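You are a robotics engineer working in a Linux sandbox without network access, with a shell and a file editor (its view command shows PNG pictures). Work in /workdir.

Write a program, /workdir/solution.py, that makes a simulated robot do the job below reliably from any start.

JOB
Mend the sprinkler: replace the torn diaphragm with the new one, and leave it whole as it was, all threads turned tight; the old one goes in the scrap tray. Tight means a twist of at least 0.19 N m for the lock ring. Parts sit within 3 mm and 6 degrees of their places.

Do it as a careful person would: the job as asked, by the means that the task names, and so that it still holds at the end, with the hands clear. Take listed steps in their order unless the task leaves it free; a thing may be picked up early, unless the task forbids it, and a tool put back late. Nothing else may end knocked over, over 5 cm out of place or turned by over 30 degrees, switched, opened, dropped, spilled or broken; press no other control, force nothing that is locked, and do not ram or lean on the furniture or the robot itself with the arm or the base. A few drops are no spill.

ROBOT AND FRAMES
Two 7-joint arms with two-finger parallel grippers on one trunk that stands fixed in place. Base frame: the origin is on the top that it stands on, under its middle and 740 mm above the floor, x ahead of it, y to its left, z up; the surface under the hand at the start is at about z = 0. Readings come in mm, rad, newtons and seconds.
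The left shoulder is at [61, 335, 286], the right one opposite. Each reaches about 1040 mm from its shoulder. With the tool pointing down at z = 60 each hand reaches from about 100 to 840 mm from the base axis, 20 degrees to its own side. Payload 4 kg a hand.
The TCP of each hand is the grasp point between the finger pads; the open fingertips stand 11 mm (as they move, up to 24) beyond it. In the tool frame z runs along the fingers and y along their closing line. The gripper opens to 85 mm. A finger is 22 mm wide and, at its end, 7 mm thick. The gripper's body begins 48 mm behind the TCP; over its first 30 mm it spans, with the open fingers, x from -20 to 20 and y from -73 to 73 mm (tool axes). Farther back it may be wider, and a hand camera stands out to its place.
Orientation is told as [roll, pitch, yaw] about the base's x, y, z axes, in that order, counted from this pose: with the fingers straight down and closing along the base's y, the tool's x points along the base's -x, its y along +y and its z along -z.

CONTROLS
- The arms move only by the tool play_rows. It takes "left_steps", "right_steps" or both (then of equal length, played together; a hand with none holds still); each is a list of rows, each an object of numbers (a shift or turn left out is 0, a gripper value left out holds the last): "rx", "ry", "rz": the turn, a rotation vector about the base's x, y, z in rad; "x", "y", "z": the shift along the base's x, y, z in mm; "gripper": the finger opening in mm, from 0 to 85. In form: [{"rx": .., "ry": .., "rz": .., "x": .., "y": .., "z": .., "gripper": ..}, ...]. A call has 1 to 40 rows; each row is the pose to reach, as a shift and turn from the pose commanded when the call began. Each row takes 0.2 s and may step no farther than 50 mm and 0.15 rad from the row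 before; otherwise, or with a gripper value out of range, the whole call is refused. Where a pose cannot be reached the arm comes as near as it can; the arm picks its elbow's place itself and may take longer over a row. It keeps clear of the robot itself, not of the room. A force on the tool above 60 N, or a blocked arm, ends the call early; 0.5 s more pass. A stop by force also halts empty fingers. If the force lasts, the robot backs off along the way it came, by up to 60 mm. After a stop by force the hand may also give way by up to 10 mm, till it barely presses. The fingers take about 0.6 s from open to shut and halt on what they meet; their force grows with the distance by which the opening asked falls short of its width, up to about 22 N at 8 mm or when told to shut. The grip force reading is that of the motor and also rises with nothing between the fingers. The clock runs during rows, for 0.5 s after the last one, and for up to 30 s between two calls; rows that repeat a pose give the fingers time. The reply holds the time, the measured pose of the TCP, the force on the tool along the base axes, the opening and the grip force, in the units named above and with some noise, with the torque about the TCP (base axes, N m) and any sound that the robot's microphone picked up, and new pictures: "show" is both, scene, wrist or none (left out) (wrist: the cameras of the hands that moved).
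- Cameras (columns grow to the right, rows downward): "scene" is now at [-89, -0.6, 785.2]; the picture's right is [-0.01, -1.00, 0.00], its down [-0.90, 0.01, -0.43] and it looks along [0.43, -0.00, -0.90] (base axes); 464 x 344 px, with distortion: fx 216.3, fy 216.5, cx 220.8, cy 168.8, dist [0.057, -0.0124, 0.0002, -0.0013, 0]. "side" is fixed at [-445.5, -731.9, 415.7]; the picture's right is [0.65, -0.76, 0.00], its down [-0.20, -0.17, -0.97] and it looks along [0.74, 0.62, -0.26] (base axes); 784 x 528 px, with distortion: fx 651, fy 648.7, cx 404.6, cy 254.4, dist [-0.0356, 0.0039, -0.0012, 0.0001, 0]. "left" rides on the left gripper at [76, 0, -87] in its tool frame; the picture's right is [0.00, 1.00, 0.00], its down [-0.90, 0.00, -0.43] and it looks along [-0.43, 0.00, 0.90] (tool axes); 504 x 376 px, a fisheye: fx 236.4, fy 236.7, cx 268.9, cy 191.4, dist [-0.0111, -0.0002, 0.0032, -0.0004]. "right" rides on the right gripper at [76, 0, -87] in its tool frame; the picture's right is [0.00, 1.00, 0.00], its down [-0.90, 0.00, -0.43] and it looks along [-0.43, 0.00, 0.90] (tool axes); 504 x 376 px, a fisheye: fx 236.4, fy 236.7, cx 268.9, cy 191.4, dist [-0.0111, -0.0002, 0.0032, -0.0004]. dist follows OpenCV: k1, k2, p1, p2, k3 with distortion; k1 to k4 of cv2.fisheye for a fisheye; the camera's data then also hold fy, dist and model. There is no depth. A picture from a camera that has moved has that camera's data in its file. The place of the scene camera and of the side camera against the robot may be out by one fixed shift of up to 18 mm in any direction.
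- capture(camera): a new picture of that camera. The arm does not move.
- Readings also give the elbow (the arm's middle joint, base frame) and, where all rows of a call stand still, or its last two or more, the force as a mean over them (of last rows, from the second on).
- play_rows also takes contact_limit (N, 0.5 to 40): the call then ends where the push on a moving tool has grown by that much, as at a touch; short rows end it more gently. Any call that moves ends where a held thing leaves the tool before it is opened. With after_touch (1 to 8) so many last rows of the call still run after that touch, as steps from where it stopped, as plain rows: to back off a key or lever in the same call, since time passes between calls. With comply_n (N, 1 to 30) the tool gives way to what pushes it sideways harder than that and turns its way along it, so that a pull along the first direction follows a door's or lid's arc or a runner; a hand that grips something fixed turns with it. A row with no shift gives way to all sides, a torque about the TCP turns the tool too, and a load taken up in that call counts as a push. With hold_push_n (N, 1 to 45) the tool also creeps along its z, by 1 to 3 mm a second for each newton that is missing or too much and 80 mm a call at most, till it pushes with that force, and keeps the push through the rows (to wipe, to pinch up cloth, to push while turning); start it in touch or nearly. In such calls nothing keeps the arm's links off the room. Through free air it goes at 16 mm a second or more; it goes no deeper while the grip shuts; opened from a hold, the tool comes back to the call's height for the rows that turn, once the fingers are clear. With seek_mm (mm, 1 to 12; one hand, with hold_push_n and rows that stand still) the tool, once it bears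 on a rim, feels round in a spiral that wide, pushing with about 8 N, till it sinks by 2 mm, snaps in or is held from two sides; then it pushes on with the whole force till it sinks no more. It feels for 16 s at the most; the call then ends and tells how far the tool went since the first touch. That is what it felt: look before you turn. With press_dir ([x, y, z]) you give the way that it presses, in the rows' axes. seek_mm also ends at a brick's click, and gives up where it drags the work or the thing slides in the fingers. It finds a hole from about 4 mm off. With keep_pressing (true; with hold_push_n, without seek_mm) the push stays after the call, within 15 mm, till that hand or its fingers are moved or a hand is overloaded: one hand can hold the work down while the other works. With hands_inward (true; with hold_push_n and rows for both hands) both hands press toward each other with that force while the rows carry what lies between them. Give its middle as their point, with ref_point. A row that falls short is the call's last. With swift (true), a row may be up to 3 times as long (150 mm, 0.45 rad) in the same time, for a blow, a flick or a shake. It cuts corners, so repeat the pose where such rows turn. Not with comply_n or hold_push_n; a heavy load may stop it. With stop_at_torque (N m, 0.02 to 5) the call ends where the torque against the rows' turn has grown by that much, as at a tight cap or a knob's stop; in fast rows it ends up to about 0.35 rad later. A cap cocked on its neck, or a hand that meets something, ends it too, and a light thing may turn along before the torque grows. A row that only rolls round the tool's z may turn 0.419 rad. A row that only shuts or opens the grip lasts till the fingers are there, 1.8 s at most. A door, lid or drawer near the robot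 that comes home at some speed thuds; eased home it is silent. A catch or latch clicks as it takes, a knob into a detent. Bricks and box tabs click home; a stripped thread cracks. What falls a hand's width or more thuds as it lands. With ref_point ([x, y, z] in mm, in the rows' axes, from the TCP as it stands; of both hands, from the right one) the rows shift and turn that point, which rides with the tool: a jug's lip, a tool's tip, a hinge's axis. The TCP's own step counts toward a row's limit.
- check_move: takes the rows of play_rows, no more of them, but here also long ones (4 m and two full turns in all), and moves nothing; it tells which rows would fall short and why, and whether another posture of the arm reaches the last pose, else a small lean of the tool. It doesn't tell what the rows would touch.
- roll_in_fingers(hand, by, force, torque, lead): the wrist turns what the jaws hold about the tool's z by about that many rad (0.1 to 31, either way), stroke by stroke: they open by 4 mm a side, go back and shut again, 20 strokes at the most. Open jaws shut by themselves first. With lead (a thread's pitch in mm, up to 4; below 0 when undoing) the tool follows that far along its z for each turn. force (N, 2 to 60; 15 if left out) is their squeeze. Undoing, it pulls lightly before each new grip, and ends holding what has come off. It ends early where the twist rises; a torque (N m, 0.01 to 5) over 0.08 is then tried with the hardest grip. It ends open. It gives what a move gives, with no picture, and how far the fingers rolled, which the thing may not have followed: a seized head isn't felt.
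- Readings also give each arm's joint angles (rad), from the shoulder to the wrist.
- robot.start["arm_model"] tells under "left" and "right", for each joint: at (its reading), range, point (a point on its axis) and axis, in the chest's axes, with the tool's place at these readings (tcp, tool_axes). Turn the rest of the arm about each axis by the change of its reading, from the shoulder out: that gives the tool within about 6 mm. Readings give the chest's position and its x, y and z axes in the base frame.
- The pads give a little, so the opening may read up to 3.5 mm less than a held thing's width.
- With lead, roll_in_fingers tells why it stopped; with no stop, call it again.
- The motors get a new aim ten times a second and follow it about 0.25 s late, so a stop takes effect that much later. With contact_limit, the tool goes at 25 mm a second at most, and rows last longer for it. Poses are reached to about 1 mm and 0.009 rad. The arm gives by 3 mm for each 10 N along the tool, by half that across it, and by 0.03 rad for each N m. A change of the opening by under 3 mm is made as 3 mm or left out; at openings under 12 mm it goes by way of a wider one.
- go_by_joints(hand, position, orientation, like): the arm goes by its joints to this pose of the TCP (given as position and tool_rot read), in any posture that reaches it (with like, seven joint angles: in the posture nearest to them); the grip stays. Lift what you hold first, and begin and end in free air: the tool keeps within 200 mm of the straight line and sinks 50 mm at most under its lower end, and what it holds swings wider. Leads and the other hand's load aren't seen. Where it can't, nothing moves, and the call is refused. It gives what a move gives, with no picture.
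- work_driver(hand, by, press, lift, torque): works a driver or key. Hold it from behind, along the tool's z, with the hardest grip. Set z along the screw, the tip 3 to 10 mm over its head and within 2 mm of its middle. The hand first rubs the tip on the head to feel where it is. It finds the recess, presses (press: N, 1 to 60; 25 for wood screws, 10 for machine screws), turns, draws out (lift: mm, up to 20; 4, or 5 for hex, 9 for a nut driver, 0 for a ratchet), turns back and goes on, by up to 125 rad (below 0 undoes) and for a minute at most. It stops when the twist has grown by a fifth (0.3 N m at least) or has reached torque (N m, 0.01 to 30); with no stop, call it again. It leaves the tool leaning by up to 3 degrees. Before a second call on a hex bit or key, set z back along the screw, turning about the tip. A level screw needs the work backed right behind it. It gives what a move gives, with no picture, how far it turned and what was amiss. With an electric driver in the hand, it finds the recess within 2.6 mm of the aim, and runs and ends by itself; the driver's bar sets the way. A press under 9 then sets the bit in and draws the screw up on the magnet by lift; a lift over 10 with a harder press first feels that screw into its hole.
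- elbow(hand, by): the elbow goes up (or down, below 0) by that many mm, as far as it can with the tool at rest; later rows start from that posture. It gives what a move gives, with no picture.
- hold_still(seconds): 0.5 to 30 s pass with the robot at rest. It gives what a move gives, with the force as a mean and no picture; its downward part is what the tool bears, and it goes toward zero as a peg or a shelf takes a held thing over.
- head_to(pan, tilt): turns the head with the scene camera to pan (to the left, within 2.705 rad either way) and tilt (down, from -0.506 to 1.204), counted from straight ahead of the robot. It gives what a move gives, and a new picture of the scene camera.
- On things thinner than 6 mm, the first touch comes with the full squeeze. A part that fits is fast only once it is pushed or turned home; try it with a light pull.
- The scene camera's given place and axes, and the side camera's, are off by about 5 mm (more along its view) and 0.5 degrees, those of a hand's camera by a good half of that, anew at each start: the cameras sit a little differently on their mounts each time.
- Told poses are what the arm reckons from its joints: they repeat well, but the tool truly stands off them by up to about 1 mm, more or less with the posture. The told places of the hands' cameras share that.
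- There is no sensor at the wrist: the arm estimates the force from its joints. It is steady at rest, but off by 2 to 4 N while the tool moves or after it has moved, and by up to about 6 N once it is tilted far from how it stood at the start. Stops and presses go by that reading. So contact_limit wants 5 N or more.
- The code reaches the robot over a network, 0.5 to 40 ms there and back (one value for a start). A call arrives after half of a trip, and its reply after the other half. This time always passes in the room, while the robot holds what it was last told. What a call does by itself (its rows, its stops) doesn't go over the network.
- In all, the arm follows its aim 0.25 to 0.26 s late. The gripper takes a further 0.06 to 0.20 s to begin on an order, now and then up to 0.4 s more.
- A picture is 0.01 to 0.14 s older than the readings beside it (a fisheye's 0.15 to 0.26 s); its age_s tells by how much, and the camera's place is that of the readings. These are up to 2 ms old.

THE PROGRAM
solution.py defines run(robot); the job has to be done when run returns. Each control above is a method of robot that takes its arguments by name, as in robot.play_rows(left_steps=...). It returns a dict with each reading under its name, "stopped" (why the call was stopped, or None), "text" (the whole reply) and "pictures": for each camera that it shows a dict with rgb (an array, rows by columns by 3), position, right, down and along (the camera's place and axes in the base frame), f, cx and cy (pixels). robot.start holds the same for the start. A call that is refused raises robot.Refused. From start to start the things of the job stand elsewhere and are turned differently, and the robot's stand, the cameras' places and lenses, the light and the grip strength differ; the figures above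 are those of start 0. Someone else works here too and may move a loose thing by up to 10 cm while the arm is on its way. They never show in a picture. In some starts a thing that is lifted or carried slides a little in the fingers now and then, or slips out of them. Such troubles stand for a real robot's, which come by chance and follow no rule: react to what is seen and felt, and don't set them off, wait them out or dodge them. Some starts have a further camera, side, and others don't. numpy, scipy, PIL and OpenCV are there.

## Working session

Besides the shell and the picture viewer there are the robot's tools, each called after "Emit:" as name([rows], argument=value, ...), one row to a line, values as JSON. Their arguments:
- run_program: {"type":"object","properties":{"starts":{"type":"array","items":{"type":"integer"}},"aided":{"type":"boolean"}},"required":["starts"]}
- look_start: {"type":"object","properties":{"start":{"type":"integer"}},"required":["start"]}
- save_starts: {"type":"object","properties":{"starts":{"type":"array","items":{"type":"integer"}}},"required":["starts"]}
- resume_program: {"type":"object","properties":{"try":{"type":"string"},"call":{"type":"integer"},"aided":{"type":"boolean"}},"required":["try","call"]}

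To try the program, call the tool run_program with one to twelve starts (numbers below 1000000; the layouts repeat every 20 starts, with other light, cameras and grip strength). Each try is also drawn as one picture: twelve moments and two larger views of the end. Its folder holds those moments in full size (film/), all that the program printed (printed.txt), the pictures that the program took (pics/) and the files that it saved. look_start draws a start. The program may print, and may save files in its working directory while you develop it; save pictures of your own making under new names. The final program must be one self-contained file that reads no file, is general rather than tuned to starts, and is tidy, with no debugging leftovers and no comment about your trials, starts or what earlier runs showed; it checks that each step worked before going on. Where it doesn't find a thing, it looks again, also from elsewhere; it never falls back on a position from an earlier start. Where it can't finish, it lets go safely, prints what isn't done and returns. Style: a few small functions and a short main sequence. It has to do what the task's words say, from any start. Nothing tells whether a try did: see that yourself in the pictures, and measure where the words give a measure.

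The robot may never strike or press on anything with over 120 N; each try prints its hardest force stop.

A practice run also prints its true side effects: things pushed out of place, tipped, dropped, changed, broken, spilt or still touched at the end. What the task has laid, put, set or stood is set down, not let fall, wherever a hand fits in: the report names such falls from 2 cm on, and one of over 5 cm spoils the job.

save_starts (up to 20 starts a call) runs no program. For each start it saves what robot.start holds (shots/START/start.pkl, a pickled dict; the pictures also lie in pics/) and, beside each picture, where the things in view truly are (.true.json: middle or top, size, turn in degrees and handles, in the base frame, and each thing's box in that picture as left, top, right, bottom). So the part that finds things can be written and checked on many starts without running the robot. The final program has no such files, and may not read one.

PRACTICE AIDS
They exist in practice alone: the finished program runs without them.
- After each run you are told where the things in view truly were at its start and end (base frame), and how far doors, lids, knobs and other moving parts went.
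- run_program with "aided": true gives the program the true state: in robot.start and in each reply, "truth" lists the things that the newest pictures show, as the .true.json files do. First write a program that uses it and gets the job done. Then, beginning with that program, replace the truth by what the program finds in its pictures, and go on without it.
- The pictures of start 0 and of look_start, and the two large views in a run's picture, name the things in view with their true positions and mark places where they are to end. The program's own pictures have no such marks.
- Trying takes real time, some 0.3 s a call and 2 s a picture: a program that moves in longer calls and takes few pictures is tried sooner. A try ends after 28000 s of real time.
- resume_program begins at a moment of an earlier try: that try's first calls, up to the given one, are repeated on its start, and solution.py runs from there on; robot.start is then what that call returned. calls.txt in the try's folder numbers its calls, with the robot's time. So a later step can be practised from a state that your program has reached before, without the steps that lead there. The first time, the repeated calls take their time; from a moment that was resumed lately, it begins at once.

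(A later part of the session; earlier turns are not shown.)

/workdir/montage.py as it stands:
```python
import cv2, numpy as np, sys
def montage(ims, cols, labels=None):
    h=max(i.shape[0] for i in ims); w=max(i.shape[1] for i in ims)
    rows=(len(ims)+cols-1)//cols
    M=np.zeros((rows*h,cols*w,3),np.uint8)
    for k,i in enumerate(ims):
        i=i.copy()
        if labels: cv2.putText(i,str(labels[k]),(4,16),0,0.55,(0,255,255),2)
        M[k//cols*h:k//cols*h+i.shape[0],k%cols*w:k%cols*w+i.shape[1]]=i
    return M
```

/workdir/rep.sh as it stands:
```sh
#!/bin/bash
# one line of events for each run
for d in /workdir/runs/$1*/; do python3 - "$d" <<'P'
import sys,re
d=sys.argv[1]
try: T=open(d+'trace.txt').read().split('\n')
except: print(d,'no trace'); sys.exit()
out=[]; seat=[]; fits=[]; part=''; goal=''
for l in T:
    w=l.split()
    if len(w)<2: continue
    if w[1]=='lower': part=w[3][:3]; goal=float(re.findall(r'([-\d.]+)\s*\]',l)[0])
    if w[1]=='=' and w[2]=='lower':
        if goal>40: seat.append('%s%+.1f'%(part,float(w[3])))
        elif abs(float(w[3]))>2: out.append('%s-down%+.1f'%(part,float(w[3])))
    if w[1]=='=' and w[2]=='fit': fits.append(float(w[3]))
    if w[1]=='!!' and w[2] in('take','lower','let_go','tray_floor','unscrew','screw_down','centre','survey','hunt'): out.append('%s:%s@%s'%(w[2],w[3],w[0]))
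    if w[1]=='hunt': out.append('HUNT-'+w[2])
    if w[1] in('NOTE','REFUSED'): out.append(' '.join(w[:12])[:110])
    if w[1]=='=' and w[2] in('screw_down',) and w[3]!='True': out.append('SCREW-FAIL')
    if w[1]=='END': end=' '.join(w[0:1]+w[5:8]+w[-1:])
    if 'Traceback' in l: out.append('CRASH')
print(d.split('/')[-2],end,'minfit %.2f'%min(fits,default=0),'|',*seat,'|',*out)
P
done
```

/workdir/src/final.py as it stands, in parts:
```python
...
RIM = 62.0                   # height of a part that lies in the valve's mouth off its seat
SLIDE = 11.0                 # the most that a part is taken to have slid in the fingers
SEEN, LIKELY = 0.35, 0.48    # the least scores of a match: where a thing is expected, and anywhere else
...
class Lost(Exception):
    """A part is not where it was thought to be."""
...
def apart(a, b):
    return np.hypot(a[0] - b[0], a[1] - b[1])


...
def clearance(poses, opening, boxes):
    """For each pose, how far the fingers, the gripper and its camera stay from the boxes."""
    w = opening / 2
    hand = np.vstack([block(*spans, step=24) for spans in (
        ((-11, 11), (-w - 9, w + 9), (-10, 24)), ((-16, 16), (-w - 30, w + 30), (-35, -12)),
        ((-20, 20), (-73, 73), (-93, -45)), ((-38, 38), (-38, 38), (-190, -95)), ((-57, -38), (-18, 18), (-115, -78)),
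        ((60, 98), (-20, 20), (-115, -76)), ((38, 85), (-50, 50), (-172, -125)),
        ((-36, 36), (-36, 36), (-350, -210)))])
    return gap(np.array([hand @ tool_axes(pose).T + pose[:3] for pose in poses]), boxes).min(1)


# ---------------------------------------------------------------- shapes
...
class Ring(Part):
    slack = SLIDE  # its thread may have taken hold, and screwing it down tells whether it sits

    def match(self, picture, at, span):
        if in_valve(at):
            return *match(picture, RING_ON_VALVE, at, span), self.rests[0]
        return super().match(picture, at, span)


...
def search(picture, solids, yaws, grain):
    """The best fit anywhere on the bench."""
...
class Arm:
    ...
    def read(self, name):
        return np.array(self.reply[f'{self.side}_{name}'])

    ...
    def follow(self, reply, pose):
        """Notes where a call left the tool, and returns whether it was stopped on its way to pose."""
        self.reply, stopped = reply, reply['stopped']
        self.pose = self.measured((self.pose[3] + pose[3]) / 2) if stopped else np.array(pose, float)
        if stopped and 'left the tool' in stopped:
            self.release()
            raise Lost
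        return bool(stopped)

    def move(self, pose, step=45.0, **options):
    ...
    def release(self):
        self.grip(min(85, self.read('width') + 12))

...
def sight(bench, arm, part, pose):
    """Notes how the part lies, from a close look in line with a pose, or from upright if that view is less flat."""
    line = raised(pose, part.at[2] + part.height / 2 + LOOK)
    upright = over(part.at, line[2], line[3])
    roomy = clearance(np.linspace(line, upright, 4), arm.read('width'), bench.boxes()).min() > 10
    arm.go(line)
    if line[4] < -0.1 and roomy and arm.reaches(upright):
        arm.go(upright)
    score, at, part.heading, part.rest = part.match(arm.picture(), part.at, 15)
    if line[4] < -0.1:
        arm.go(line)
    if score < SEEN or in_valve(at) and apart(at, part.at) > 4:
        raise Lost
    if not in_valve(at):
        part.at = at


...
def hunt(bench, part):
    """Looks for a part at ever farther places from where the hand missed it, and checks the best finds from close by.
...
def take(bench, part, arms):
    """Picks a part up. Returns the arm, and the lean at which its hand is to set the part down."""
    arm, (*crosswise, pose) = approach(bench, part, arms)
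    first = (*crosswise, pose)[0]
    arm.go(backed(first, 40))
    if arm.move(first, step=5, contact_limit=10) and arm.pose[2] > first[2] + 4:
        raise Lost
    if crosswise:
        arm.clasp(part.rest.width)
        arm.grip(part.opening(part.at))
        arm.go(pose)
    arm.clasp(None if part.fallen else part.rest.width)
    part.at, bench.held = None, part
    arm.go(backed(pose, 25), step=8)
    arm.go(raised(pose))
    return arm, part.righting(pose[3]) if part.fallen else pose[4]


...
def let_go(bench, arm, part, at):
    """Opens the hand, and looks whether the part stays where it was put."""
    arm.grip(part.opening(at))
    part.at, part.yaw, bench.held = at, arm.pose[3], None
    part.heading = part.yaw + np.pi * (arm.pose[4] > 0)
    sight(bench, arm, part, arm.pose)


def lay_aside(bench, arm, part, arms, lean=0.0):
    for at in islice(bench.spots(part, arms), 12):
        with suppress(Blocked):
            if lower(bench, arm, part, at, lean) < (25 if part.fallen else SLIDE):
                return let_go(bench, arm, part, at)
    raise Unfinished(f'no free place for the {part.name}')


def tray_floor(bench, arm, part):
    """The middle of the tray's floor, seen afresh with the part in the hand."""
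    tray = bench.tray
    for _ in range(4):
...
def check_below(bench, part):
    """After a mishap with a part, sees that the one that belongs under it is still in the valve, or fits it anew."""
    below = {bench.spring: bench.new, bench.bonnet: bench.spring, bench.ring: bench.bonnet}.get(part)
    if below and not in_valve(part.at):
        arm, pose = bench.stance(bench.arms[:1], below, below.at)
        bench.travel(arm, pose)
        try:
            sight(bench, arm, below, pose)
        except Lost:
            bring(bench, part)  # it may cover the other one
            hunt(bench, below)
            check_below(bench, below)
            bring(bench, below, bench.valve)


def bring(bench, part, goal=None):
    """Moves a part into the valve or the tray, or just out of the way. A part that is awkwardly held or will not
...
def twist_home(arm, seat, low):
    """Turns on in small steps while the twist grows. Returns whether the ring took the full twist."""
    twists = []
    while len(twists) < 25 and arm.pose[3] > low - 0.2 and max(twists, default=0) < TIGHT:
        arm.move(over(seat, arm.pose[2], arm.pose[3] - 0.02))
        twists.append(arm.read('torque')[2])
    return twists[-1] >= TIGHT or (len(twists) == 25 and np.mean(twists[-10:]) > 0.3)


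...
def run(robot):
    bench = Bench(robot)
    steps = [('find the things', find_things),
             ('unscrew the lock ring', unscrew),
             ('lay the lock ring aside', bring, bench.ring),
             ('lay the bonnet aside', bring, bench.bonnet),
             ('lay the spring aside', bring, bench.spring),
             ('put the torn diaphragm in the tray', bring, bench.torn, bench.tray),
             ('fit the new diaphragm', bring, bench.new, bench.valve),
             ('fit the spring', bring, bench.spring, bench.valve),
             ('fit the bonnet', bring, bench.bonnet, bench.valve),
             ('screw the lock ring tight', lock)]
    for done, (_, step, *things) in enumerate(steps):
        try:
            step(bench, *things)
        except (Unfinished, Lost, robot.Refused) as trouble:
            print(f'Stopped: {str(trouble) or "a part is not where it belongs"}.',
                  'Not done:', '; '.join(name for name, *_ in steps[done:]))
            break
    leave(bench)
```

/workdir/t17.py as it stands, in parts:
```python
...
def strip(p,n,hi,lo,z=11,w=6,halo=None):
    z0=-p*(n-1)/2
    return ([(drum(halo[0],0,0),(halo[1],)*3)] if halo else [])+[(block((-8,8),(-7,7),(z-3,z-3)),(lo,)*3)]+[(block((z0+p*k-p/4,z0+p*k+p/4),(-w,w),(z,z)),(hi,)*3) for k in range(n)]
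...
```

Emit:
run_program(starts=[269,266,263,261], aided=true)

```text
start 269: the program ran to its end; ended at 491 s after 302 calls; force stops 0; side effects: none; picture: runs/060_start269/film.png
truly, at the start (base frame, mm): diaphragm middle [130.0, -79.0, 11.0], turned -21.0 degrees; valve bonnet middle [310.0, 70.0, 80.0], turned -90.0 degrees; lock ring middle [310.0, 70.0, 60.0], turned -90.0 degrees; valve scrap top [435.0, -130.0, 4.0], turned -90.0 degrees; leaflet middle [579.0, 182.0, 133.0], turned -103.0 degrees; scrap tray middle [435.0, -130.0, 11.0], turned -90.0 degrees
truly, at the end (base frame, mm): diaphragm middle [310.0, 70.0, 69.0], turned -11.0 degrees; valve bonnet middle [309.0, 70.0, 80.0], turned -90.0 degrees; lock ring middle [310.0, 70.0, 60.0], turned 38.0 degrees; torn diaphragm middle [433.0, -130.0, 15.0], turned -69.0 degrees; valve scrap top [435.0, -130.0, 4.0], turned -90.0 degrees

start 266: the program ran to its end; ended at 560 s after 345 calls; force stops 0; side effects: none; picture: runs/060_start266/film.png
truly, at the start (base frame, mm): diaphragm middle [155.0, -85.0, 11.0], turned -78.0 degrees; valve bonnet middle [160.0, 120.0, 80.0], turned -90.0 degrees; lock ring middle [160.0, 120.0, 60.0], turned -90.0 degrees; valve scrap top [285.0, -80.0, 4.0], turned -90.0 degrees; leaflet middle [445.0, 257.0, 133.0], turned -94.0 degrees; scrap tray middle [285.0, -80.0, 11.0], turned -90.0 degrees
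truly, at the end (base frame, mm): diaphragm middle [160.0, 121.0, 69.0], turned 110.0 degrees; valve bonnet middle [160.0, 120.0, 80.0], turned -90.0 degrees; lock ring middle [160.0, 120.0, 60.0], turned 45.0 degrees; torn diaphragm middle [285.0, -81.0, 15.0], turned -94.0 degrees; valve scrap top [285.0, -80.0, 4.0], turned -90.0 degrees; long divider middle [231.0, -810.0, 24.0], turned -90.0 degrees

start 263: the program ran to its end; ended at 525 s after 312 calls; force stops 0; side effects: none; picture: runs/060_start263/film.png
truly, at the start (base frame, mm): diaphragm middle [230.0, 127.0, 11.0], turned 146.0 degrees; valve bonnet middle [420.0, 40.0, 80.0], turned 180.0 degrees; lock ring middle [420.0, 40.0, 60.0], turned 180.0 degrees; valve scrap top [220.0, -85.0, 4.0], turned 180.0 degrees; leaflet middle [538.0, -237.0, 133.0], turned 172.0 degrees; scrap tray middle [220.0, -85.0, 11.0], turned 180.0 degrees
truly, at the end (base frame, mm): diaphragm middle [420.0, 40.0, 69.0], turned -135.0 degrees; valve bonnet middle [420.0, 40.0, 80.0], turned 178.0 degrees; lock ring middle [420.0, 40.0, 60.0], turned -45.0 degrees; torn diaphragm middle [220.0, -86.0, 15.0], turned -177.0 degrees; valve scrap top [220.0, -85.0, 4.0], turned -180.0 degrees

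start 261: the program ran to its end; ended at 504 s after 305 calls; force stops 0; side effects: none; picture: runs/060_start261/film.png
truly, at the start (base frame, mm): diaphragm middle [171.0, -133.0, 11.0], turned -86.0 degrees; valve bonnet middle [260.0, 120.0, 80.0], turned -90.0 degrees; lock ring middle [260.0, 120.0, 60.0], turned -90.0 degrees; valve scrap top [385.0, -80.0, 4.0], turned -90.0 degrees; leaflet middle [604.0, 216.0, 133.0], turned -87.0 degrees; scrap tray middle [385.0, -80.0, 11.0], turned -90.0 degrees
truly, at the end (base frame, mm): diaphragm middle [260.0, 120.0, 69.0], turned -90.0 degrees; valve bonnet middle [260.0, 121.0, 80.0], turned -90.0 degrees; lock ring middle [260.0, 120.0, 60.0], turned 39.0 degrees; torn diaphragm middle [384.0, -80.0, 15.0], turned -69.0 degrees; valve scrap top [385.0, -80.0, 4.0], turned -90.0 degrees; long divider middle [331.0, -810.0, 24.0], turned -90.0 degrees; long divider middle [298.0, -810.0, 24.0], turned -90.0 degrees; short divider middle [265.0, -810.0, 24.0], turned -90.0 degrees; short divider middle [232.0, -810.0, 24.0], turned -90.0 degrees; slotted block middle [265.0, -810.0, 9.0], turned -90.0 degrees; name plate middle [199.0, -810.0, 25.0], turned -90.0 degrees
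```

```bash
cd /workdir && ./rep.sh 060; cat > solution.py <<'P'
def run(robot):
    s = robot.start
    print([l for l in s['text'].split('\n') if l.strip() and not l.startswith(('right_', 'chest', 'head', 'left_joint', 'left_elbow'))])
    robot.hold_still(seconds=0.5)
    for cam in ('left', 'scene'):
        r = robot.capture(camera=cam)
        print(cam, [(t['name'], t['centre'], t.get('tilt')) for t in r['truth'] if 'diaphragm' in t['name']])
P
```

```text
060_start261 503.6 [259.45 119.97 0. left minfit 0.38 | new+0.0 spr-3.0 bon-0.1 loc+0.0 |
060_start263 524.5 [419.76 39.43 0. right minfit 0.58 | new+0.5 spr-2.5 bon+0.2 loc+0.6 |
060_start266 559.6 [159.92 120.1 0. right minfit 0.57 | new-0.1 spr+0.1 bon+0.1 loc-1.1 |
060_start269 490.8 [309.75 70.48 0. left minfit 0.49 | new+0.0 spr-2.4 bon+0.3 loc+0.2 |
```

Emit:
resume_program(try="058_start269", call=175, aided=true)

```text
start 269: the program ran to its end; ended at 292 s after 3 calls; force stops 0; side effects: valve diaphragm is still touched; picture: runs/061_start269/film.png
truly, at the start (base frame, mm): diaphragm middle [130.0, -79.0, 11.0], turned -21.0 degrees; valve bonnet middle [310.0, 70.0, 80.0], turned -90.0 degrees; lock ring middle [310.0, 70.0, 60.0], turned -90.0 degrees; valve scrap top [435.0, -130.0, 4.0], turned -90.0 degrees; leaflet middle [579.0, 182.0, 133.0], turned -103.0 degrees; scrap tray middle [435.0, -130.0, 11.0], turned -90.0 degrees
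truly, at the end (base frame, mm): diaphragm middle [310.0, 70.0, 69.0], turned -9.0 degrees; valve spring middle [219.0, -141.0, 8.0], turned -89.0 degrees; valve bonnet middle [420.0, 199.0, 19.0], turned -90.0 degrees; lock ring middle [180.0, -1.0, 10.0], turned -155.0 degrees; torn diaphragm middle [434.0, -130.0, 15.0], turned -72.0 degrees; valve scrap top [435.0, -130.0, 4.0], turned -90.0 degrees; scrap tray middle [435.0, -130.0, 11.0], turned -90.0 degrees; leaflet middle [579.0, 182.0, 133.0], turned -103.0 degrees
['time: 291.1', 'left_position: [309.7, 70.3, 90.7]', 'left_tool_rot: [0.002, -0.002, 2.039]', 'left_contact_force: [-0.9, -0.4, 0.6]', 'left_torque: [0.11, -0.05, 0.01]', 'left_width: 12.4', 'left_gripper_force: 31.6', "left joints allow a turn about the tool's z of: [4.014, -4.538]", "stopped in row 13 (left hand): the force on the tool changed by as much as was asked; the commanded pose now lies on the row's line, as far along as the tool got"]
left [('diaphragm', [310.0, 70.0, 69.0], 0), ('torn diaphragm', [434.0, -130.0, 15.0], 0)]
scene [('diaphragm', [310.0, 70.0, 69.0], 0), ('torn diaphragm', [434.0, -130.0, 15.0], 0)]
```

Emit:
resume_program(try="058_start269", call=176, aided=true)

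```text
start 269: the program ran to its end; ended at 309 s after 3 calls; force stops 0; side effects: valve diaphragm is still touched; picture: runs/062_start269/film.png
truly, at the start (base frame, mm): diaphragm middle [130.0, -79.0, 11.0], turned -21.0 degrees; valve bonnet middle [310.0, 70.0, 80.0], turned -90.0 degrees; lock ring middle [310.0, 70.0, 60.0], turned -90.0 degrees; valve scrap top [435.0, -130.0, 4.0], turned -90.0 degrees; leaflet middle [579.0, 182.0, 133.0], turned -103.0 degrees; scrap tray middle [435.0, -130.0, 11.0], turned -90.0 degrees
truly, at the end (base frame, mm): diaphragm middle [312.0, 71.0, 69.0], turned -3.0 degrees; valve spring middle [219.0, -141.0, 8.0], turned -89.0 degrees; valve bonnet middle [420.0, 199.0, 19.0], turned -90.0 degrees; lock ring middle [180.0, -1.0, 10.0], turned -155.0 degrees; torn diaphragm middle [434.0, -130.0, 15.0], turned -72.0 degrees; valve scrap top [435.0, -130.0, 4.0], turned -90.0 degrees; scrap tray middle [435.0, -130.0, 11.0], turned -90.0 degrees; leaflet middle [579.0, 182.0, 133.0], turned -103.0 degrees
['time: 308.2', 'left_position: [311.6, 71.4, 90.1]', 'left_tool_rot: [0.004, -0.007, 2.1]', 'left_contact_force: [-1.3, 0.2, 6.4]', 'left_mean force: [-0.6, 0.02, 5.95]', 'left_torque: [0.05, -0.07, -0.08]', 'left_width: 12.4', 'left_gripper_force: 31.8', "left joints allow a turn about the tool's z of: [4.014, -4.538]", 'the left tool went since the first touch: [1.9, 1.1, -0.6]']
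left [('diaphragm', [312.0, 71.0, 69.0], 0), ('torn diaphragm', [434.0, -130.0, 15.0], 0)]
scene [('diaphragm', [312.0, 71.0, 69.0], 0), ('torn diaphragm', [434.0, -130.0, 15.0], 0)]
```

Emit:
resume_program(try="058_start269", call=180, aided=true)

```text
start 269: the program ran to its end; ended at 315 s after 3 calls; force stops 0; side effects: valve diaphragm is still touched; picture: runs/063_start269/film.png
truly, at the start (base frame, mm): diaphragm middle [130.0, -79.0, 11.0], turned -21.0 degrees; valve bonnet middle [310.0, 70.0, 80.0], turned -90.0 degrees; lock ring middle [310.0, 70.0, 60.0], turned -90.0 degrees; valve scrap top [435.0, -130.0, 4.0], turned -90.0 degrees; leaflet middle [579.0, 182.0, 133.0], turned -103.0 degrees; scrap tray middle [435.0, -130.0, 11.0], turned -90.0 degrees
truly, at the end (base frame, mm): diaphragm middle [300.0, -181.0, 144.0], turned -8.0 degrees; valve spring middle [219.0, -141.0, 8.0], turned -89.0 degrees; valve bonnet middle [420.0, 199.0, 19.0], turned -90.0 degrees; lock ring middle [180.0, -1.0, 10.0], turned -155.0 degrees; torn diaphragm middle [434.0, -130.0, 15.0], turned -72.0 degrees; valve scrap top [435.0, -130.0, 4.0], turned -90.0 degrees; scrap tray middle [435.0, -130.0, 11.0], turned -90.0 degrees
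['time: 314.4', 'left_position: [299.9, -180.3, 165.0]', 'left_tool_rot: [-0.003, 0.004, 2.016]', 'left_contact_force: [0.6, -0.2, 1.0]', 'left_mean force: [0.68, -0.06, 0.94]', 'left_torque: [0.08, 0.14, -0.05]', 'left_width: 12.4', 'left_gripper_force: 31.8', "left joints allow a turn about the tool's z of: [3.665, -3.665]"]
left [('diaphragm', [300.0, -181.0, 144.0], 2), ('torn diaphragm', [434.0, -130.0, 15.0], 0)]
scene [('diaphragm', [300.0, -181.0, 144.0], 2), ('torn diaphragm', [434.0, -130.0, 15.0], 0)]
```

Emit:
resume_program(try="058_start269", call=182, aided=true)

```text
start 269: the program ran to its end; ended at 320 s after 3 calls; force stops 0; side effects: valve diaphragm is still touched; picture: runs/064_start269/film.png
truly, at the start (base frame, mm): diaphragm middle [130.0, -79.0, 11.0], turned -21.0 degrees; valve bonnet middle [310.0, 70.0, 80.0], turned -90.0 degrees; lock ring middle [310.0, 70.0, 60.0], turned -90.0 degrees; valve scrap top [435.0, -130.0, 4.0], turned -90.0 degrees; leaflet middle [579.0, 182.0, 133.0], turned -103.0 degrees; scrap tray middle [435.0, -130.0, 11.0], turned -90.0 degrees
truly, at the end (base frame, mm): diaphragm middle [300.0, -182.0, 11.0], turned -8.0 degrees; valve spring middle [219.0, -141.0, 8.0], turned -89.0 degrees; valve bonnet middle [420.0, 199.0, 19.0], turned -90.0 degrees; lock ring middle [180.0, -1.0, 10.0], turned -155.0 degrees; torn diaphragm middle [434.0, -130.0, 15.0], turned -72.0 degrees; valve scrap top [435.0, -130.0, 4.0], turned -90.0 degrees; scrap tray middle [435.0, -130.0, 11.0], turned -90.0 degrees
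['time: 318.8', 'left_position: [299.8, -180.6, 31.5]', 'left_tool_rot: [-0.003, 0.0, 2.007]', 'left_contact_force: [-0.3, -1.2, 0.5]', 'left_torque: [0.27, 0.2, -0.01]', 'left_width: 12.4', 'left_gripper_force: 31.6', "left joints allow a turn about the tool's z of: [3.84, -3.665]", "stopped in row 14 (left hand): the force on the tool changed by as much as was asked; the commanded pose now lies on the row's line, as far along as the tool got"]
left [('diaphragm', [300.0, -182.0, 11.0], 0), ('torn diaphragm', [434.0, -130.0, 15.0], 0)]
scene [('diaphragm', [300.0, -182.0, 11.0], 0), ('torn diaphragm', [434.0, -130.0, 15.0], 0)]
```

Emit:
resume_program(try="058_start269", call=183, aided=true)

```text
start 269: the program ran to its end; ended at 322 s after 3 calls; force stops 0; side effects: valve diaphragm is still touched; picture: runs/065_start269/film.png
truly, at the start (base frame, mm): diaphragm middle [130.0, -79.0, 11.0], turned -21.0 degrees; valve bonnet middle [310.0, 70.0, 80.0], turned -90.0 degrees; lock ring middle [310.0, 70.0, 60.0], turned -90.0 degrees; valve scrap top [435.0, -130.0, 4.0], turned -90.0 degrees; leaflet middle [579.0, 182.0, 133.0], turned -103.0 degrees; scrap tray middle [435.0, -130.0, 11.0], turned -90.0 degrees
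truly, at the end (base frame, mm): diaphragm middle [301.0, -181.0, 131.0], turned -8.0 degrees; valve spring middle [219.0, -141.0, 8.0], turned -89.0 degrees; valve bonnet middle [420.0, 199.0, 19.0], turned -90.0 degrees; lock ring middle [180.0, -1.0, 10.0], turned -155.0 degrees; torn diaphragm middle [434.0, -130.0, 15.0], turned -72.0 degrees; valve scrap top [435.0, -130.0, 4.0], turned -90.0 degrees; scrap tray middle [435.0, -130.0, 11.0], turned -90.0 degrees
['time: 321.0', 'left_position: [300.6, -180.0, 151.6]', 'left_tool_rot: [-0.003, 0.0, 2.007]', 'left_contact_force: [-1.2, -0.3, 0.0]', 'left_torque: [0.04, 0.01, 0.01]', 'left_width: 12.4', 'left_gripper_force: 31.6', "left joints allow a turn about the tool's z of: [3.665, -3.665]"]
left [('diaphragm', [301.0, -181.0, 131.0], 0), ('torn diaphragm', [434.0, -130.0, 15.0], 0)]
scene [('diaphragm', [301.0, -181.0, 131.0], 0), ('torn diaphragm', [434.0, -130.0, 15.0], 0)]
```

```bash
cd /workdir && cp src/final.py solution.py && python3 - <<'P'
import glob,re
out=[];n=0;tw=[]
for f in sorted(glob.glob('runs/0[3-6]*/trace.txt')):
    T=open(f).read().split('\n'); chaos=any('DROP' in l for l in T)
    for i,l in enumerate(T):
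        w=l.split()
        if len(w)<3: continue
        if w[1]=='lower': part=w[3]; goal=float(re.findall(r'([-\d.]+)\s*\]',l)[0]); lean=w[-1]
        if w[1]=='=' and w[2]=='lower':
            n+=1
            if float(w[3])>2.5 and not chaos: out.append((f.split('/')[1],part,goal,float(w[3]),lean if lean[-1]!=']' else ''))
        if w[1]=='=' and w[2]=='twist_home' and 'Tz' in T[i-1]: tw.append(float(T[i-1].split()[-1]))
print(n,len(out))
for o in out: print(*o)
import numpy as np; print(len(tw),np.percentile(tw,[0,5,50,95,100]))
P
```

```text
1137 46
031_start70 new 58.0 3.2 
031_start73 new 58.0 3.8 
031_start76 new 58.0 3.6 
033_start101 new 58.0 2.9 
033_start102 lock 58.0 5.9 
033_start107 spring 73.0 2.8 
033_start109 new 58.0 3.7 
033_start112 spring 73.0 4.2 
033_start112 spring 73.0 4.5 
033_start112 spring 73.0 3.7 
033_start118 bonnet 0.0 38.7 0.00
034_start120 torn 4.0 3.5 
034_start126 lock 58.0 4.4 
034_start131 new 0.0 6.1 0.00
034_start133 new 58.0 3.8 
034_start138 bonnet 0.0 38.6 0.00
034_start138 new 58.0 3.9 
034_start138 new 0.0 38.9 0.00
035_start142 torn 4.0 4.4 
035_start152 torn 4.0 5.1 
039_start171 new 0.0 4.9 0.00
040_start160 torn 4.0 5.6 
040_start160 new 58.0 4.1 
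040_start162 torn 4.0 2.7 
040_start162 new 58.0 5.2 
040_start168 bonnet 0.0 2.9 0.00
041_start174 bonnet 0.0 8.2 0.00
041_start174 bonnet 0.0 8.1 0.00
041_start174 new 58.0 4.4 
041_start174 bonnet 0.0 4.85 0.95
041_start176 new 58.0 4.1 
041_start180 torn 4.0 2.6 
041_start182 new 58.0 3.9 
041_start186 new 58.0 5.0 
041_start186 lock 58.0 15.9 
041_start186 lock 58.0 16.1 
047_start187 bonnet 0.0 4.4 0.00
049_start192 new 58.0 5.1 
049_start192 new 0.0 11.6 0.00
049_start198 torn 4.0 2.7 
050_start212 torn 4.0 4.2 
053_start222 bonnet 0.0 3.8 0.00
053_start232 new 58.0 3.5 
053_start232 new 0.0 3.6 0.00
053_start238 torn 4.0 2.8 
055_start253 torn 4.0 3.5 
131 [-0.15  0.07  0.64  1.05  1.19]
```

```bash
cd /workdir && grep -n -B8 -A12 "= lower 15.9" runs/041_start186/trace.txt | cut -c1-190; echo; grep -B6 -A14 "= lower 11.6" runs/049_start192/trace.txt | cut -c1-190; python3 - <<'P'
import glob,re
for f in sorted(glob.glob('runs/0[3-6]*/trace.txt')):
    T=open(f).read().split('\n')
    for i,l in enumerate(T):
        w=l.split()
        if len(w)>3 and w[1]=='=' and w[2]=='twist_home' and 'Tz' in T[i-1] and float(T[i-1].split()[-1])<0.5: print(f.split('/')[1],w[3],T[i-1].split()[-1],end='; ')
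P
```

```text
187- 475.1       = swing (5.49,5.94)
188- 479.9       sight  right lock ring [280.47 160.76  22.     5.49   0.     0.  ]
189- 481.9         PIC 22 #308 right dia[160, 121, 58] bon[160, 121, 61] rin[281, 159, 0] torn[286, -81, 4] tra[285, -80, 0]
190- 481.9         = fit 0.78 [280.46 160.71   0.  ] 
191- 485.0       . #310 [10]   [280.1 160.5  21.6] yaw -0.791 w 84.0 F [-0.5 -0.6  1.1] Tz 0.0
192- 492.7     = take (right,0.00)
193- 492.7     lower  right lock ring [159.49 120.18  58.  ]
194- 500.6       . #322 [6]  STOP the force on the tool  [159.8 119.9  95.9] yaw -1.485 w 59.7 F [0.1 0.2 1.4] Tz -0.09
195: 500.6     = lower 15.90
196- 500.6     lay_aside  right lock ring (right) 0.00
197- 500.6       lower  right lock ring [280. 160.   0.] 0.00
198- 510.7         . #328 [6]  STOP the force on the tool  [279.8 160.1  21.6] yaw -0.644 w 59.7 F [ 0.6 -1.1  0.6] Tz 0.15
199- 510.7       = lower -0.40
200- 510.7       let_go  right lock ring [280. 160.   0.]
201- 512.0         sight  right lock ring [279.8  160.1   21.6    5.64  -0.     0.  ]
202- 514.0           PIC 23 #332 right dia[160, 121, 58] bon[160, 121, 61] rin[281, 160, 0] torn[286, -81, 4] tra[285, -80, 0]
203- 514.0           = fit 0.78 [279.99 160.79   0.  ] 
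204- 514.0     check_below  lock ring
205- 518.2       sight  right bonnet [159.49 120.18  96.     4.79   0.     0.  ]
206- 519.9         PIC 24 #338 right dia[160, 121, 58] bon[160, 121, 61] rin[281, 160, 0] torn[286, -81, 4] tra[285, -80, 0]
207- 519.9         = fit 0.70 [159.98 120.38  61.  ] 

 428.5     . #247 [6, 3]  STOP it sank and bears agai [212.4  18.8  92.6] yaw 1.751 w 12.8 F [0.3 1.7 0. ] Tz -0.08
 428.5   = lower 5.10
 428.5   lay_aside  left new diaphragm (left) 0.00
 428.5     lower  left new diaphragm [ 460. -180.    0.] 0.00
 430.9       VIA [212.57  17.87 165.     1.75  -0.01   0.  ] [ 360.   -160.    165.      1.77    0.      0.  ] [ 460.   -180.    165.      1.79    0.      0.  ]
 440.4       . #254 [6]  STOP the force on the tool  [ 461.1 -179.8   41.1] yaw 1.785 w 6.8 F [-0.4  0.4  0.5] Tz 0.01
 440.4     = lower 11.60
 440.4     lower  left new diaphragm [400. 420.   0.] 0.00
 441.8       NOTE play_rows ['heard: thud']
 441.8       VIA [ 459.3  -179.4   165.9     1.78    0.      0.  ] [ 320.   -120.    165.      1.54    0.      0.  ] [400.  420.  165.    1.3   0.    0. ]
 449.0       . #256   STOP the held thing left th [ 456.4 -178.3  164.6] yaw 1.785 w 0.0 F [-0.9  0.3  0.7] Tz -0.19
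 450.2     !! lower Lost 
 450.2   !! lay_aside Lost 
 450.2   hunt  new diaphragm
 455.2     PIC 17 #263 left dia[427, -188, -19]/135 spr[299, 80, 0] bon[100, -119, 0] rin[199, -240, 0] torn[335, -181, 4] tra[335, -180, 0]
 455.2     = best (0.77,[ 422.14 -190.5     0.  ],0.26,tilt135) (0.74,[ 422.43 -189.98    0.  ],0.26,tilt135)
 472.1     POSTURE 0.92 [ 0.66  1.33 -1.34  0.23  0.96  1.9  -1.21] [ 0.7   1.25 -0.43  0.24  0.09  1.84 -1.1 ] left
 473.4     sight  left new diaphragm [ 428.14 -189.05   26.76    3.38   -0.35    0.  ]
 476.4       . #269    [ 423.6 -190.7   82.3] yaw -2.901 w 68.5 F [-0.7  0.   0.3] Tz -0.08
 477.4       PIC 18 #271 left dia[427, -188, -19]/135 bon[100, -119, 0] rin[199, -240, 0] torn[335, -181, 4] tra[335, -180, 0]
 477.4       = fit 0.68 [ 421.81 -189.39    0.  ] rest 1 heading 14
034_start122 False 0.11; 034_start128 False -0.03; 034_start128 False 0.07; 034_start128 False 0.07; 035_start142 False 0.0; 035_start157 False -0.15; 039_start146 False 0.04; 040_start168 False 0.05; 047_start185 False 0.12; 053_start238 False 0.19; 055_start247 False -0.05; 
```

```bash
cd /workdir && python3 - <<'P'
s=open('src/final.py').read()
def rep(a,b):
    global s
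    assert s.count(a)==1,(a,s.count(a)); s=s.replace(a,b)
rep("SLIDE = 11.0                 # the most that a part is taken to have slid in the fingers",
    "SLIDE = 17.0                 # the most that a part can slide in the fingers and still be held")
rep("    slack = SLIDE  # its thread","    slack = 11.0  # its thread")
rep("""            self.release()
            raise Lost
        return bool(stopped)""","""            self.release()
            raise Lost('it slipped out of the fingers')
        return bool(stopped)""")
rep("""            self.release()
            raise Lost

    def feel_round""","""            self.release()
            raise Lost('the fingers did not close on it')

    def feel_round""")
rep("""apart(at, part.at) > 4:
        raise Lost
""","""apart(at, part.at) > 4:
        raise Lost('it is not seen at its place')
""")
rep("""for pose in poses]
    raise Lost
""","""for pose in poses]
    raise Lost('no two looks at it agree')
""")
rep("""first[2] + 4:
        raise Lost
""","""first[2] + 4:
        raise Lost('the fingers do not go round it')
""")
rep("""                    return let_go(bench, arm, part, at)
            lay_aside(bench, arm, part, {arm, arms[0]}, lean)
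        except Lost:
            hunt(bench, part)
""","""                    return let_go(bench, arm, part, at)
                print(f'Taking the {part.name} afresh: the hand stops too high with it.')
            lay_aside(bench, arm, part, {arm, arms[0]}, lean)
        except Lost as trouble:
            print(f'Looking for the {part.name}: {trouble}.')
            hunt(bench, part)
""")
rep("""        except Lost:
            bring(bench, part)  # it may cover""","""        except Lost as trouble:
            print(f'Looking for the {below.name}: {trouble}.')
            bring(bench, part)  # it may cover""")
rep("""            print(f'Stopped: {str(trouble) or "a part is not where it belongs"}.',
                  'Not done:', '; '.join(name for name, *_ in steps[done:]))
""","""            print(f'Stopped: {trouble}. Not done:', '; '.join(name for name, *_ in steps[done:]))
""")
rep("""        twists.append(arm.read('torque')[2])
""","""        twists.append(arm.read('torque')[2])
    print(f'The lock ring takes a twist of {twists[-1]:.2f} N m.')
""")
open('src/final.py','w').write(s)
P
diff src/final_v6.py src/final.py; awk 'length>120' src/final.py; sed -n '/^def twist_home/,/^def lock/p' src/final.py
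```

```text
20c20
< SLIDE = 11.0                 # the most that a part is taken to have slid in the fingers
---
> SLIDE = 17.0                 # the most that a part can slide in the fingers and still be held
239c239
<     slack = SLIDE  # its thread may have taken hold, and screwing it down tells whether it sits
---
>     slack = 11.0  # its thread may have taken hold, and screwing it down tells whether it sits
405c405
<             raise Lost
---
>             raise Lost('it slipped out of the fingers')
460c460
<             raise Lost
---
>             raise Lost('the fingers did not close on it')
718c718
<         raise Lost
---
>         raise Lost('it is not seen at its place')
804c804
<     raise Lost
---
>     raise Lost('no two looks at it agree')
813c813
<         raise Lost
---
>         raise Lost('the fingers do not go round it')
880c880,881
<         except Lost:
---
>         except Lost as trouble:
>             print(f'Looking for the {below.name}: {trouble}.')
897a899
>                 print(f'Taking the {part.name} afresh: the hand stops too high with it.')
899c901,902
<         except Lost:
---
>         except Lost as trouble:
>             print(f'Looking for the {part.name}: {trouble}.')
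954a958
>     print(f'The lock ring takes a twist of {twists[-1]:.2f} N m.')
1020,1021c1024
<             print(f'Stopped: {str(trouble) or "a part is not where it belongs"}.',
<                   'Not done:', '; '.join(name for name, *_ in steps[done:]))
---
>             print(f'Stopped: {trouble}. Not done:', '; '.join(name for name, *_ in steps[done:]))
def twist_home(arm, seat, low):
    """Turns on in small steps while the twist grows. Returns whether the ring took the full twist."""
    twists = []
    while len(twists) < 25 and arm.pose[3] > low - 0.2 and max(twists, default=0) < TIGHT:
        arm.move(over(seat, arm.pose[2], arm.pose[3] - 0.02))
        twists.append(arm.read('torque')[2])
    print(f'The lock ring takes a twist of {twists[-1]:.2f} N m.')
    return twists[-1] >= TIGHT or (len(twists) == 25 and np.mean(twists[-10:]) > 0.3)


def screw_down(bench):
    """Turns the ring stroke by stroke. Returns whether it came tight at the end of its thread."""
    ring, seat = bench.ring, bench.seat(bench.ring)
    top, wound, tight = seat[2] + ring.rest.hold, 0.0, False
    arm, low, high = span_ring(bench, top)
    while not tight and wound * RISE < 1.6 * THREAD:
        arm.go(over(seat, arm.pose[2], high))
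        arm.clasp(ring.rest.width)
        z = top - min(THREAD, (wound + high - low) * RISE)
        if arm.move(over(seat, z, low), stop_at_torque=0.42) or wound * RISE > THREAD:
            tight = twist_home(arm, seat, low)
        wound += high - arm.pose[3]
        arm.grip(ring.opening(seat))
    return tight and wound * RISE > 0.85 * THREAD


def lock(bench):
```

```bash
cd /workdir && python3 - <<'P'
import glob,re,numpy as np
n=0
from collections import Counter
C=Counter()
for f in sorted(glob.glob('runs/0[3-6]*/trace.txt')):
    T=open(f).read().split('\n'); 
    if any('DROP' in l for l in T): continue
    n+=1; last=None
    for l in T:
        m=re.search(r'tra\[(-?\d+), (-?\d+)',l)
        if m:
            p=np.array(m.groups(),float)
            if last is not None and np.linalg.norm(p-last[0])>4: print(f.split('/')[1],last,p,l.split()[0])
            last=(p,l.split()[0])
        w=l.split()
        if len(w)>2 and w[1]=='hunt': C[w[2]]+=1
print(n,C)
P
```

```text
129 Counter({'spring': 17, 'new': 15, 'bonnet': 6, 'lock': 5, 'torn': 1})
```

```bash
cd /workdir && cp src/final.py solution.py && cp src/final.py src/final_v7.py && python3 -m py_compile solution.py && wc -l solution.py
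```

```text
1026 solution.py
```

Emit:
run_program(starts=[270,271,272,273,274,275,276,277,278,279], aided=false)

```text
start 270: the program ran to its end; ended at 527 s after 322 calls; force stops 0; side effects: none; picture: runs/066_start270/film.png
truly, at the start (base frame, mm): diaphragm middle [200.0, -131.0, 11.0], turned -171.0 degrees; valve bonnet middle [260.0, 70.0, 80.0], turned -90.0 degrees; lock ring middle [260.0, 70.0, 60.0], turned -90.0 degrees; valve scrap top [385.0, -130.0, 4.0], turned -90.0 degrees; leaflet middle [574.0, 204.0, 133.0], turned -87.0 degrees; scrap tray middle [385.0, -130.0, 11.0], turned -90.0 degrees
truly, at the end (base frame, mm): diaphragm middle [260.0, 70.0, 69.0], turned -172.0 degrees; valve bonnet middle [260.0, 70.0, 80.0], turned -89.0 degrees; lock ring middle [260.0, 70.0, 60.0], turned 40.0 degrees; torn diaphragm middle [385.0, -130.0, 15.0], turned -58.0 degrees; valve scrap top [385.0, -130.0, 4.0], turned -90.0 degrees
Looking for the new diaphragm: it is not seen at its place.
The lock ring takes a twist of 0.62 N m.

start 271: the program ran to its end; ended at 565 s after 343 calls; force stops 0; side effects: none; picture: runs/066_start271/film.png
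truly, at the start (base frame, mm): diaphragm middle [94.0, -198.0, 11.0], turned 63.0 degrees; valve bonnet middle [160.0, 120.0, 80.0], turned -90.0 degrees; lock ring middle [160.0, 120.0, 60.0], turned -90.0 degrees; valve scrap top [251.0, -104.0, 4.0], turned 81.0 degrees; leaflet middle [481.0, 172.0, 133.0], turned -81.0 degrees; scrap tray middle [251.0, -104.0, 11.0], turned 81.0 degrees
truly, at the end (base frame, mm): diaphragm middle [160.0, 120.0, 69.0], turned 43.0 degrees; valve spring middle [160.0, 121.0, 81.0], turned -91.0 degrees; valve bonnet middle [160.0, 120.0, 80.0], turned -93.0 degrees; lock ring middle [160.0, 120.0, 60.0], turned 42.0 degrees; torn diaphragm middle [252.0, -105.0, 15.0], turned -101.0 degrees; valve scrap top [251.0, -104.0, 4.0], turned 81.0 degrees; long divider middle [231.0, -810.0, 24.0], turned -90.0 degrees
The lock ring takes a twist of 0.50 N m.

start 272: the program ran to its end; ended at 542 s after 324 calls; force stops 0; side effects: none; picture: runs/066_start272/film.png
truly, at the start (base frame, mm): diaphragm middle [96.0, -23.0, 11.0], turned -164.0 degrees; valve bonnet middle [210.0, 20.0, 80.0], turned -90.0 degrees; lock ring middle [210.0, 20.0, 60.0], turned -90.0 degrees; valve scrap top [335.0, -180.0, 4.0], turned -90.0 degrees; leaflet middle [449.0, 121.0, 133.0], turned -96.0 degrees; scrap tray middle [335.0, -180.0, 11.0], turned -90.0 degrees
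truly, at the end (base frame, mm): diaphragm middle [210.0, 20.0, 69.0], turned -66.0 degrees; valve bonnet middle [210.0, 20.0, 80.0], turned -93.0 degrees; lock ring middle [210.0, 20.0, 60.0], turned 41.0 degrees; torn diaphragm middle [334.0, -178.0, 15.0], turned -96.0 degrees; valve scrap top [335.0, -181.0, 4.0], turned -90.0 degrees
The lock ring takes a twist of 0.99 N m.

start 273: the program ran to its end; ended at 510 s after 307 calls; force stops 0; side effects: none; picture: runs/066_start273/film.png
truly, at the start (base frame, mm): diaphragm middle [305.0, 40.0, 11.0], turned -101.0 degrees; valve bonnet middle [210.0, 70.0, 80.0], turned -90.0 degrees; lock ring middle [210.0, 70.0, 60.0], turned -90.0 degrees; valve scrap top [285.0, -196.0, 4.0], turned 86.0 degrees; leaflet middle [534.0, 85.0, 133.0], turned -86.0 degrees; scrap tray middle [285.0, -196.0, 11.0], turned 86.0 degrees
truly, at the end (base frame, mm): valve bonnet middle [210.0, 70.0, 80.0], turned -92.0 degrees; lock ring middle [210.0, 70.0, 60.0], turned 42.0 degrees; torn diaphragm middle [285.0, -196.0, 15.0], turned -54.0 degrees; valve scrap top [285.0, -196.0, 4.0], turned 86.0 degrees
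The lock ring takes a twist of 0.94 N m.

start 274: the program ran to its end; ended at 489 s after 296 calls; force stops 0; side effects: none; picture: runs/066_start274/film.png
truly, at the start (base frame, mm): diaphragm middle [402.0, 147.0, 11.0], turned 45.0 degrees; valve bonnet middle [260.0, 120.0, 80.0], turned -90.0 degrees; lock ring middle [260.0, 120.0, 60.0], turned -90.0 degrees; valve scrap top [385.0, -80.0, 4.0], turned -90.0 degrees; scrap tray middle [385.0, -80.0, 11.0], turned -90.0 degrees; leaflet middle [597.0, 97.0, 133.0], turned -85.0 degrees
truly, at the end (base frame, mm): diaphragm middle [260.0, 120.0, 69.0], turned 43.0 degrees; valve bonnet middle [261.0, 120.0, 80.0], turned -90.0 degrees; lock ring middle [260.0, 120.0, 60.0], turned 37.0 degrees; torn diaphragm middle [383.0, -80.0, 15.0], turned -61.0 degrees; valve scrap top [385.0, -80.0, 4.0], turned -90.0 degrees; long divider middle [331.0, -810.0, 24.0], turned -90.0 degrees; long divider middle [298.0, -810.0, 24.0], turned -90.0 degrees; short divider middle [265.0, -810.0, 24.0], turned -90.0 degrees; short divider middle [232.0, -810.0, 24.0], turned -90.0 degrees; slotted block middle [265.0, -810.0, 9.0], turned -90.0 degrees; name plate middle [199.0, -810.0, 25.0], turned -90.0 degrees
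The lock ring takes a twist of 0.82 N m.

start 275: the program ran to its end; ended at 573 s after 355 calls; force stops 0; side effects: none; picture: runs/066_start275/film.png
truly, at the start (base frame, mm): diaphragm middle [158.0, -123.0, 11.0], turned 76.0 degrees; valve bonnet middle [260.0, 120.0, 80.0], turned -90.0 degrees; lock ring middle [260.0, 120.0, 60.0], turned -90.0 degrees; valve scrap top [385.0, -80.0, 4.0], turned -90.0 degrees; leaflet middle [538.0, 216.0, 133.0], turned -87.0 degrees; scrap tray middle [385.0, -80.0, 11.0], turned -90.0 degrees
truly, at the end (base frame, mm): diaphragm middle [260.0, 120.0, 69.0], turned 72.0 degrees; valve bonnet middle [260.0, 120.0, 80.0], turned -90.0 degrees; lock ring middle [260.0, 120.0, 60.0], turned 38.0 degrees; torn diaphragm middle [385.0, -80.0, 15.0], turned -70.0 degrees; valve scrap top [385.0, -80.0, 4.0], turned -90.0 degrees; long divider middle [331.0, -810.0, 24.0], turned -90.0 degrees; long divider middle [298.0, -810.0, 24.0], turned -90.0 degrees; short divider middle [265.0, -810.0, 24.0], turned -90.0 degrees; short divider middle [232.0, -810.0, 24.0], turned -90.0 degrees; slotted block middle [265.0, -810.0, 9.0], turned -90.0 degrees; name plate middle [199.0, -810.0, 25.0], turned -90.0 degrees
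Looking for the spring: it is not seen at its place.
The lock ring takes a twist of 0.71 N m.

start 276: the program ran to its end; ended at 621 s after 431 calls; force stops 0; side effects: none; picture: runs/066_start276/film.png
truly, at the start (base frame, mm): diaphragm middle [39.0, -170.0, 11.0], turned -80.0 degrees; valve bonnet middle [110.0, 20.0, 80.0], turned -90.0 degrees; lock ring middle [110.0, 20.0, 60.0], turned -90.0 degrees; valve scrap top [235.0, -180.0, 4.0], turned -90.0 degrees; leaflet middle [429.0, -19.0, 133.0], turned -86.0 degrees
truly, at the end (base frame, mm): valve bonnet middle [110.0, 20.0, 80.0], turned -91.0 degrees; lock ring middle [110.0, 20.0, 60.0], turned -88.0 degrees; torn diaphragm middle [234.0, -180.0, 15.0], turned -90.0 degrees; valve scrap top [235.0, -180.0, 4.0], turned -90.0 degrees
The lock ring takes a twist of 1.11 N m.

start 277: the program ran to its end; ended at 508 s after 300 calls; force stops 0; side effects: none; picture: runs/066_start277/film.png
truly, at the start (base frame, mm): diaphragm middle [311.0, 225.0, 11.0], turned 47.0 degrees; valve bonnet middle [210.0, 170.0, 80.0], turned -90.0 degrees; lock ring middle [210.0, 170.0, 60.0], turned -90.0 degrees; valve scrap top [335.0, -30.0, 4.0], turned -90.0 degrees; leaflet middle [528.0, 252.0, 133.0], turned -96.0 degrees; scrap tray middle [335.0, -30.0, 11.0], turned -90.0 degrees
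truly, at the end (base frame, mm): diaphragm middle [210.0, 170.0, 69.0], turned 167.0 degrees; valve bonnet middle [210.0, 170.0, 80.0], turned -90.0 degrees; lock ring middle [210.0, 170.0, 60.0], turned 41.0 degrees; torn diaphragm middle [336.0, -31.0, 15.0], turned -90.0 degrees; valve scrap top [335.0, -30.0, 4.0], turned -90.0 degrees; long divider middle [281.0, -760.0, 24.0], turned -90.0 degrees; long divider middle [248.0, -760.0, 24.0], turned -90.0 degrees; short divider middle [215.0, -760.0, 24.0], turned -90.0 degrees; short divider middle [182.0, -760.0, 24.0], turned -90.0 degrees; glazed lid middle [420.0, -760.0, 14.0], turned -90.0 degrees; slotted block middle [215.0, -760.0, 9.0], turned -90.0 degrees; name plate middle [149.0, -760.0, 25.0], turned -90.0 degrees
The lock ring takes a twist of 0.53 N m.

start 278: the program ran to its end; ended at 706 s after 437 calls; force stops 0; side effects: none; picture: runs/066_start278/film.png
truly, at the start (base frame, mm): diaphragm middle [-5.0, -208.0, 11.0], turned -109.0 degrees; valve bonnet middle [110.0, -30.0, 80.0], turned -90.0 degrees; lock ring middle [110.0, -30.0, 60.0], turned -90.0 degrees; valve scrap top [235.0, -230.0, 4.0], turned -90.0 degrees; leaflet middle [320.0, 86.0, 133.0], turned -94.0 degrees; scrap tray middle [235.0, -230.0, 11.0], turned -90.0 degrees
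truly, at the end (base frame, mm): diaphragm middle [109.0, -30.0, 69.0], turned 103.0 degrees; valve bonnet middle [110.0, -30.0, 80.0], turned -89.0 degrees; lock ring middle [110.0, -30.0, 60.0], turned -61.0 degrees; torn diaphragm middle [234.0, -231.0, 15.0], turned -89.0 degrees; valve scrap top [235.0, -231.0, 4.0], turned -90.0 degrees
The lock ring takes a twist of 0.60 N m.

start 279: the program ran to its end; ended at 501 s after 302 calls; force stops 0; side effects: none; picture: runs/066_start279/film.png
truly, at the start (base frame, mm): diaphragm middle [134.0, -149.0, 11.0], turned -151.0 degrees; valve bonnet middle [210.0, 70.0, 80.0], turned -90.0 degrees; lock ring middle [210.0, 70.0, 60.0], turned -90.0 degrees; valve scrap top [335.0, -130.0, 4.0], turned -90.0 degrees; leaflet middle [441.0, 188.0, 133.0], turned -73.0 degrees; scrap tray middle [335.0, -130.0, 11.0], turned -90.0 degrees
truly, at the end (base frame, mm): valve bonnet middle [210.0, 70.0, 80.0], turned -90.0 degrees; lock ring middle [210.0, 70.0, 60.0], turned 41.0 degrees; torn diaphragm middle [333.0, -130.0, 15.0], turned -55.0 degrees; valve scrap top [335.0, -130.0, 4.0], turned -90.0 degrees
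The lock ring takes a twist of 0.73 N m.
```

```bash
cd /workdir && cat > chk.py <<'P'
import cv2,glob,sys,json
from montage import montage
ims=[[],[],[]];lab=[]
for d in sorted(glob.glob(f'runs/{sys.argv[1]}_start*')):
    fs=[f for f in sorted(glob.glob(d+'/pics/*.png')) if 'scene' not in f and 'side' not in f]
    lab.append(d[-3:])
    for row,k in zip(ims,(-8,-6,-1)):
        im=cv2.imread(fs[k]); row.append(cv2.resize(im[120:260,200:340],(180,180),interpolation=cv2.INTER_CUBIC))
cv2.imwrite('v/chk.png',montage(sum(ims,[]),len(lab),lab*3))
P
python3 chk.py 066
```

```text
(no output)
```

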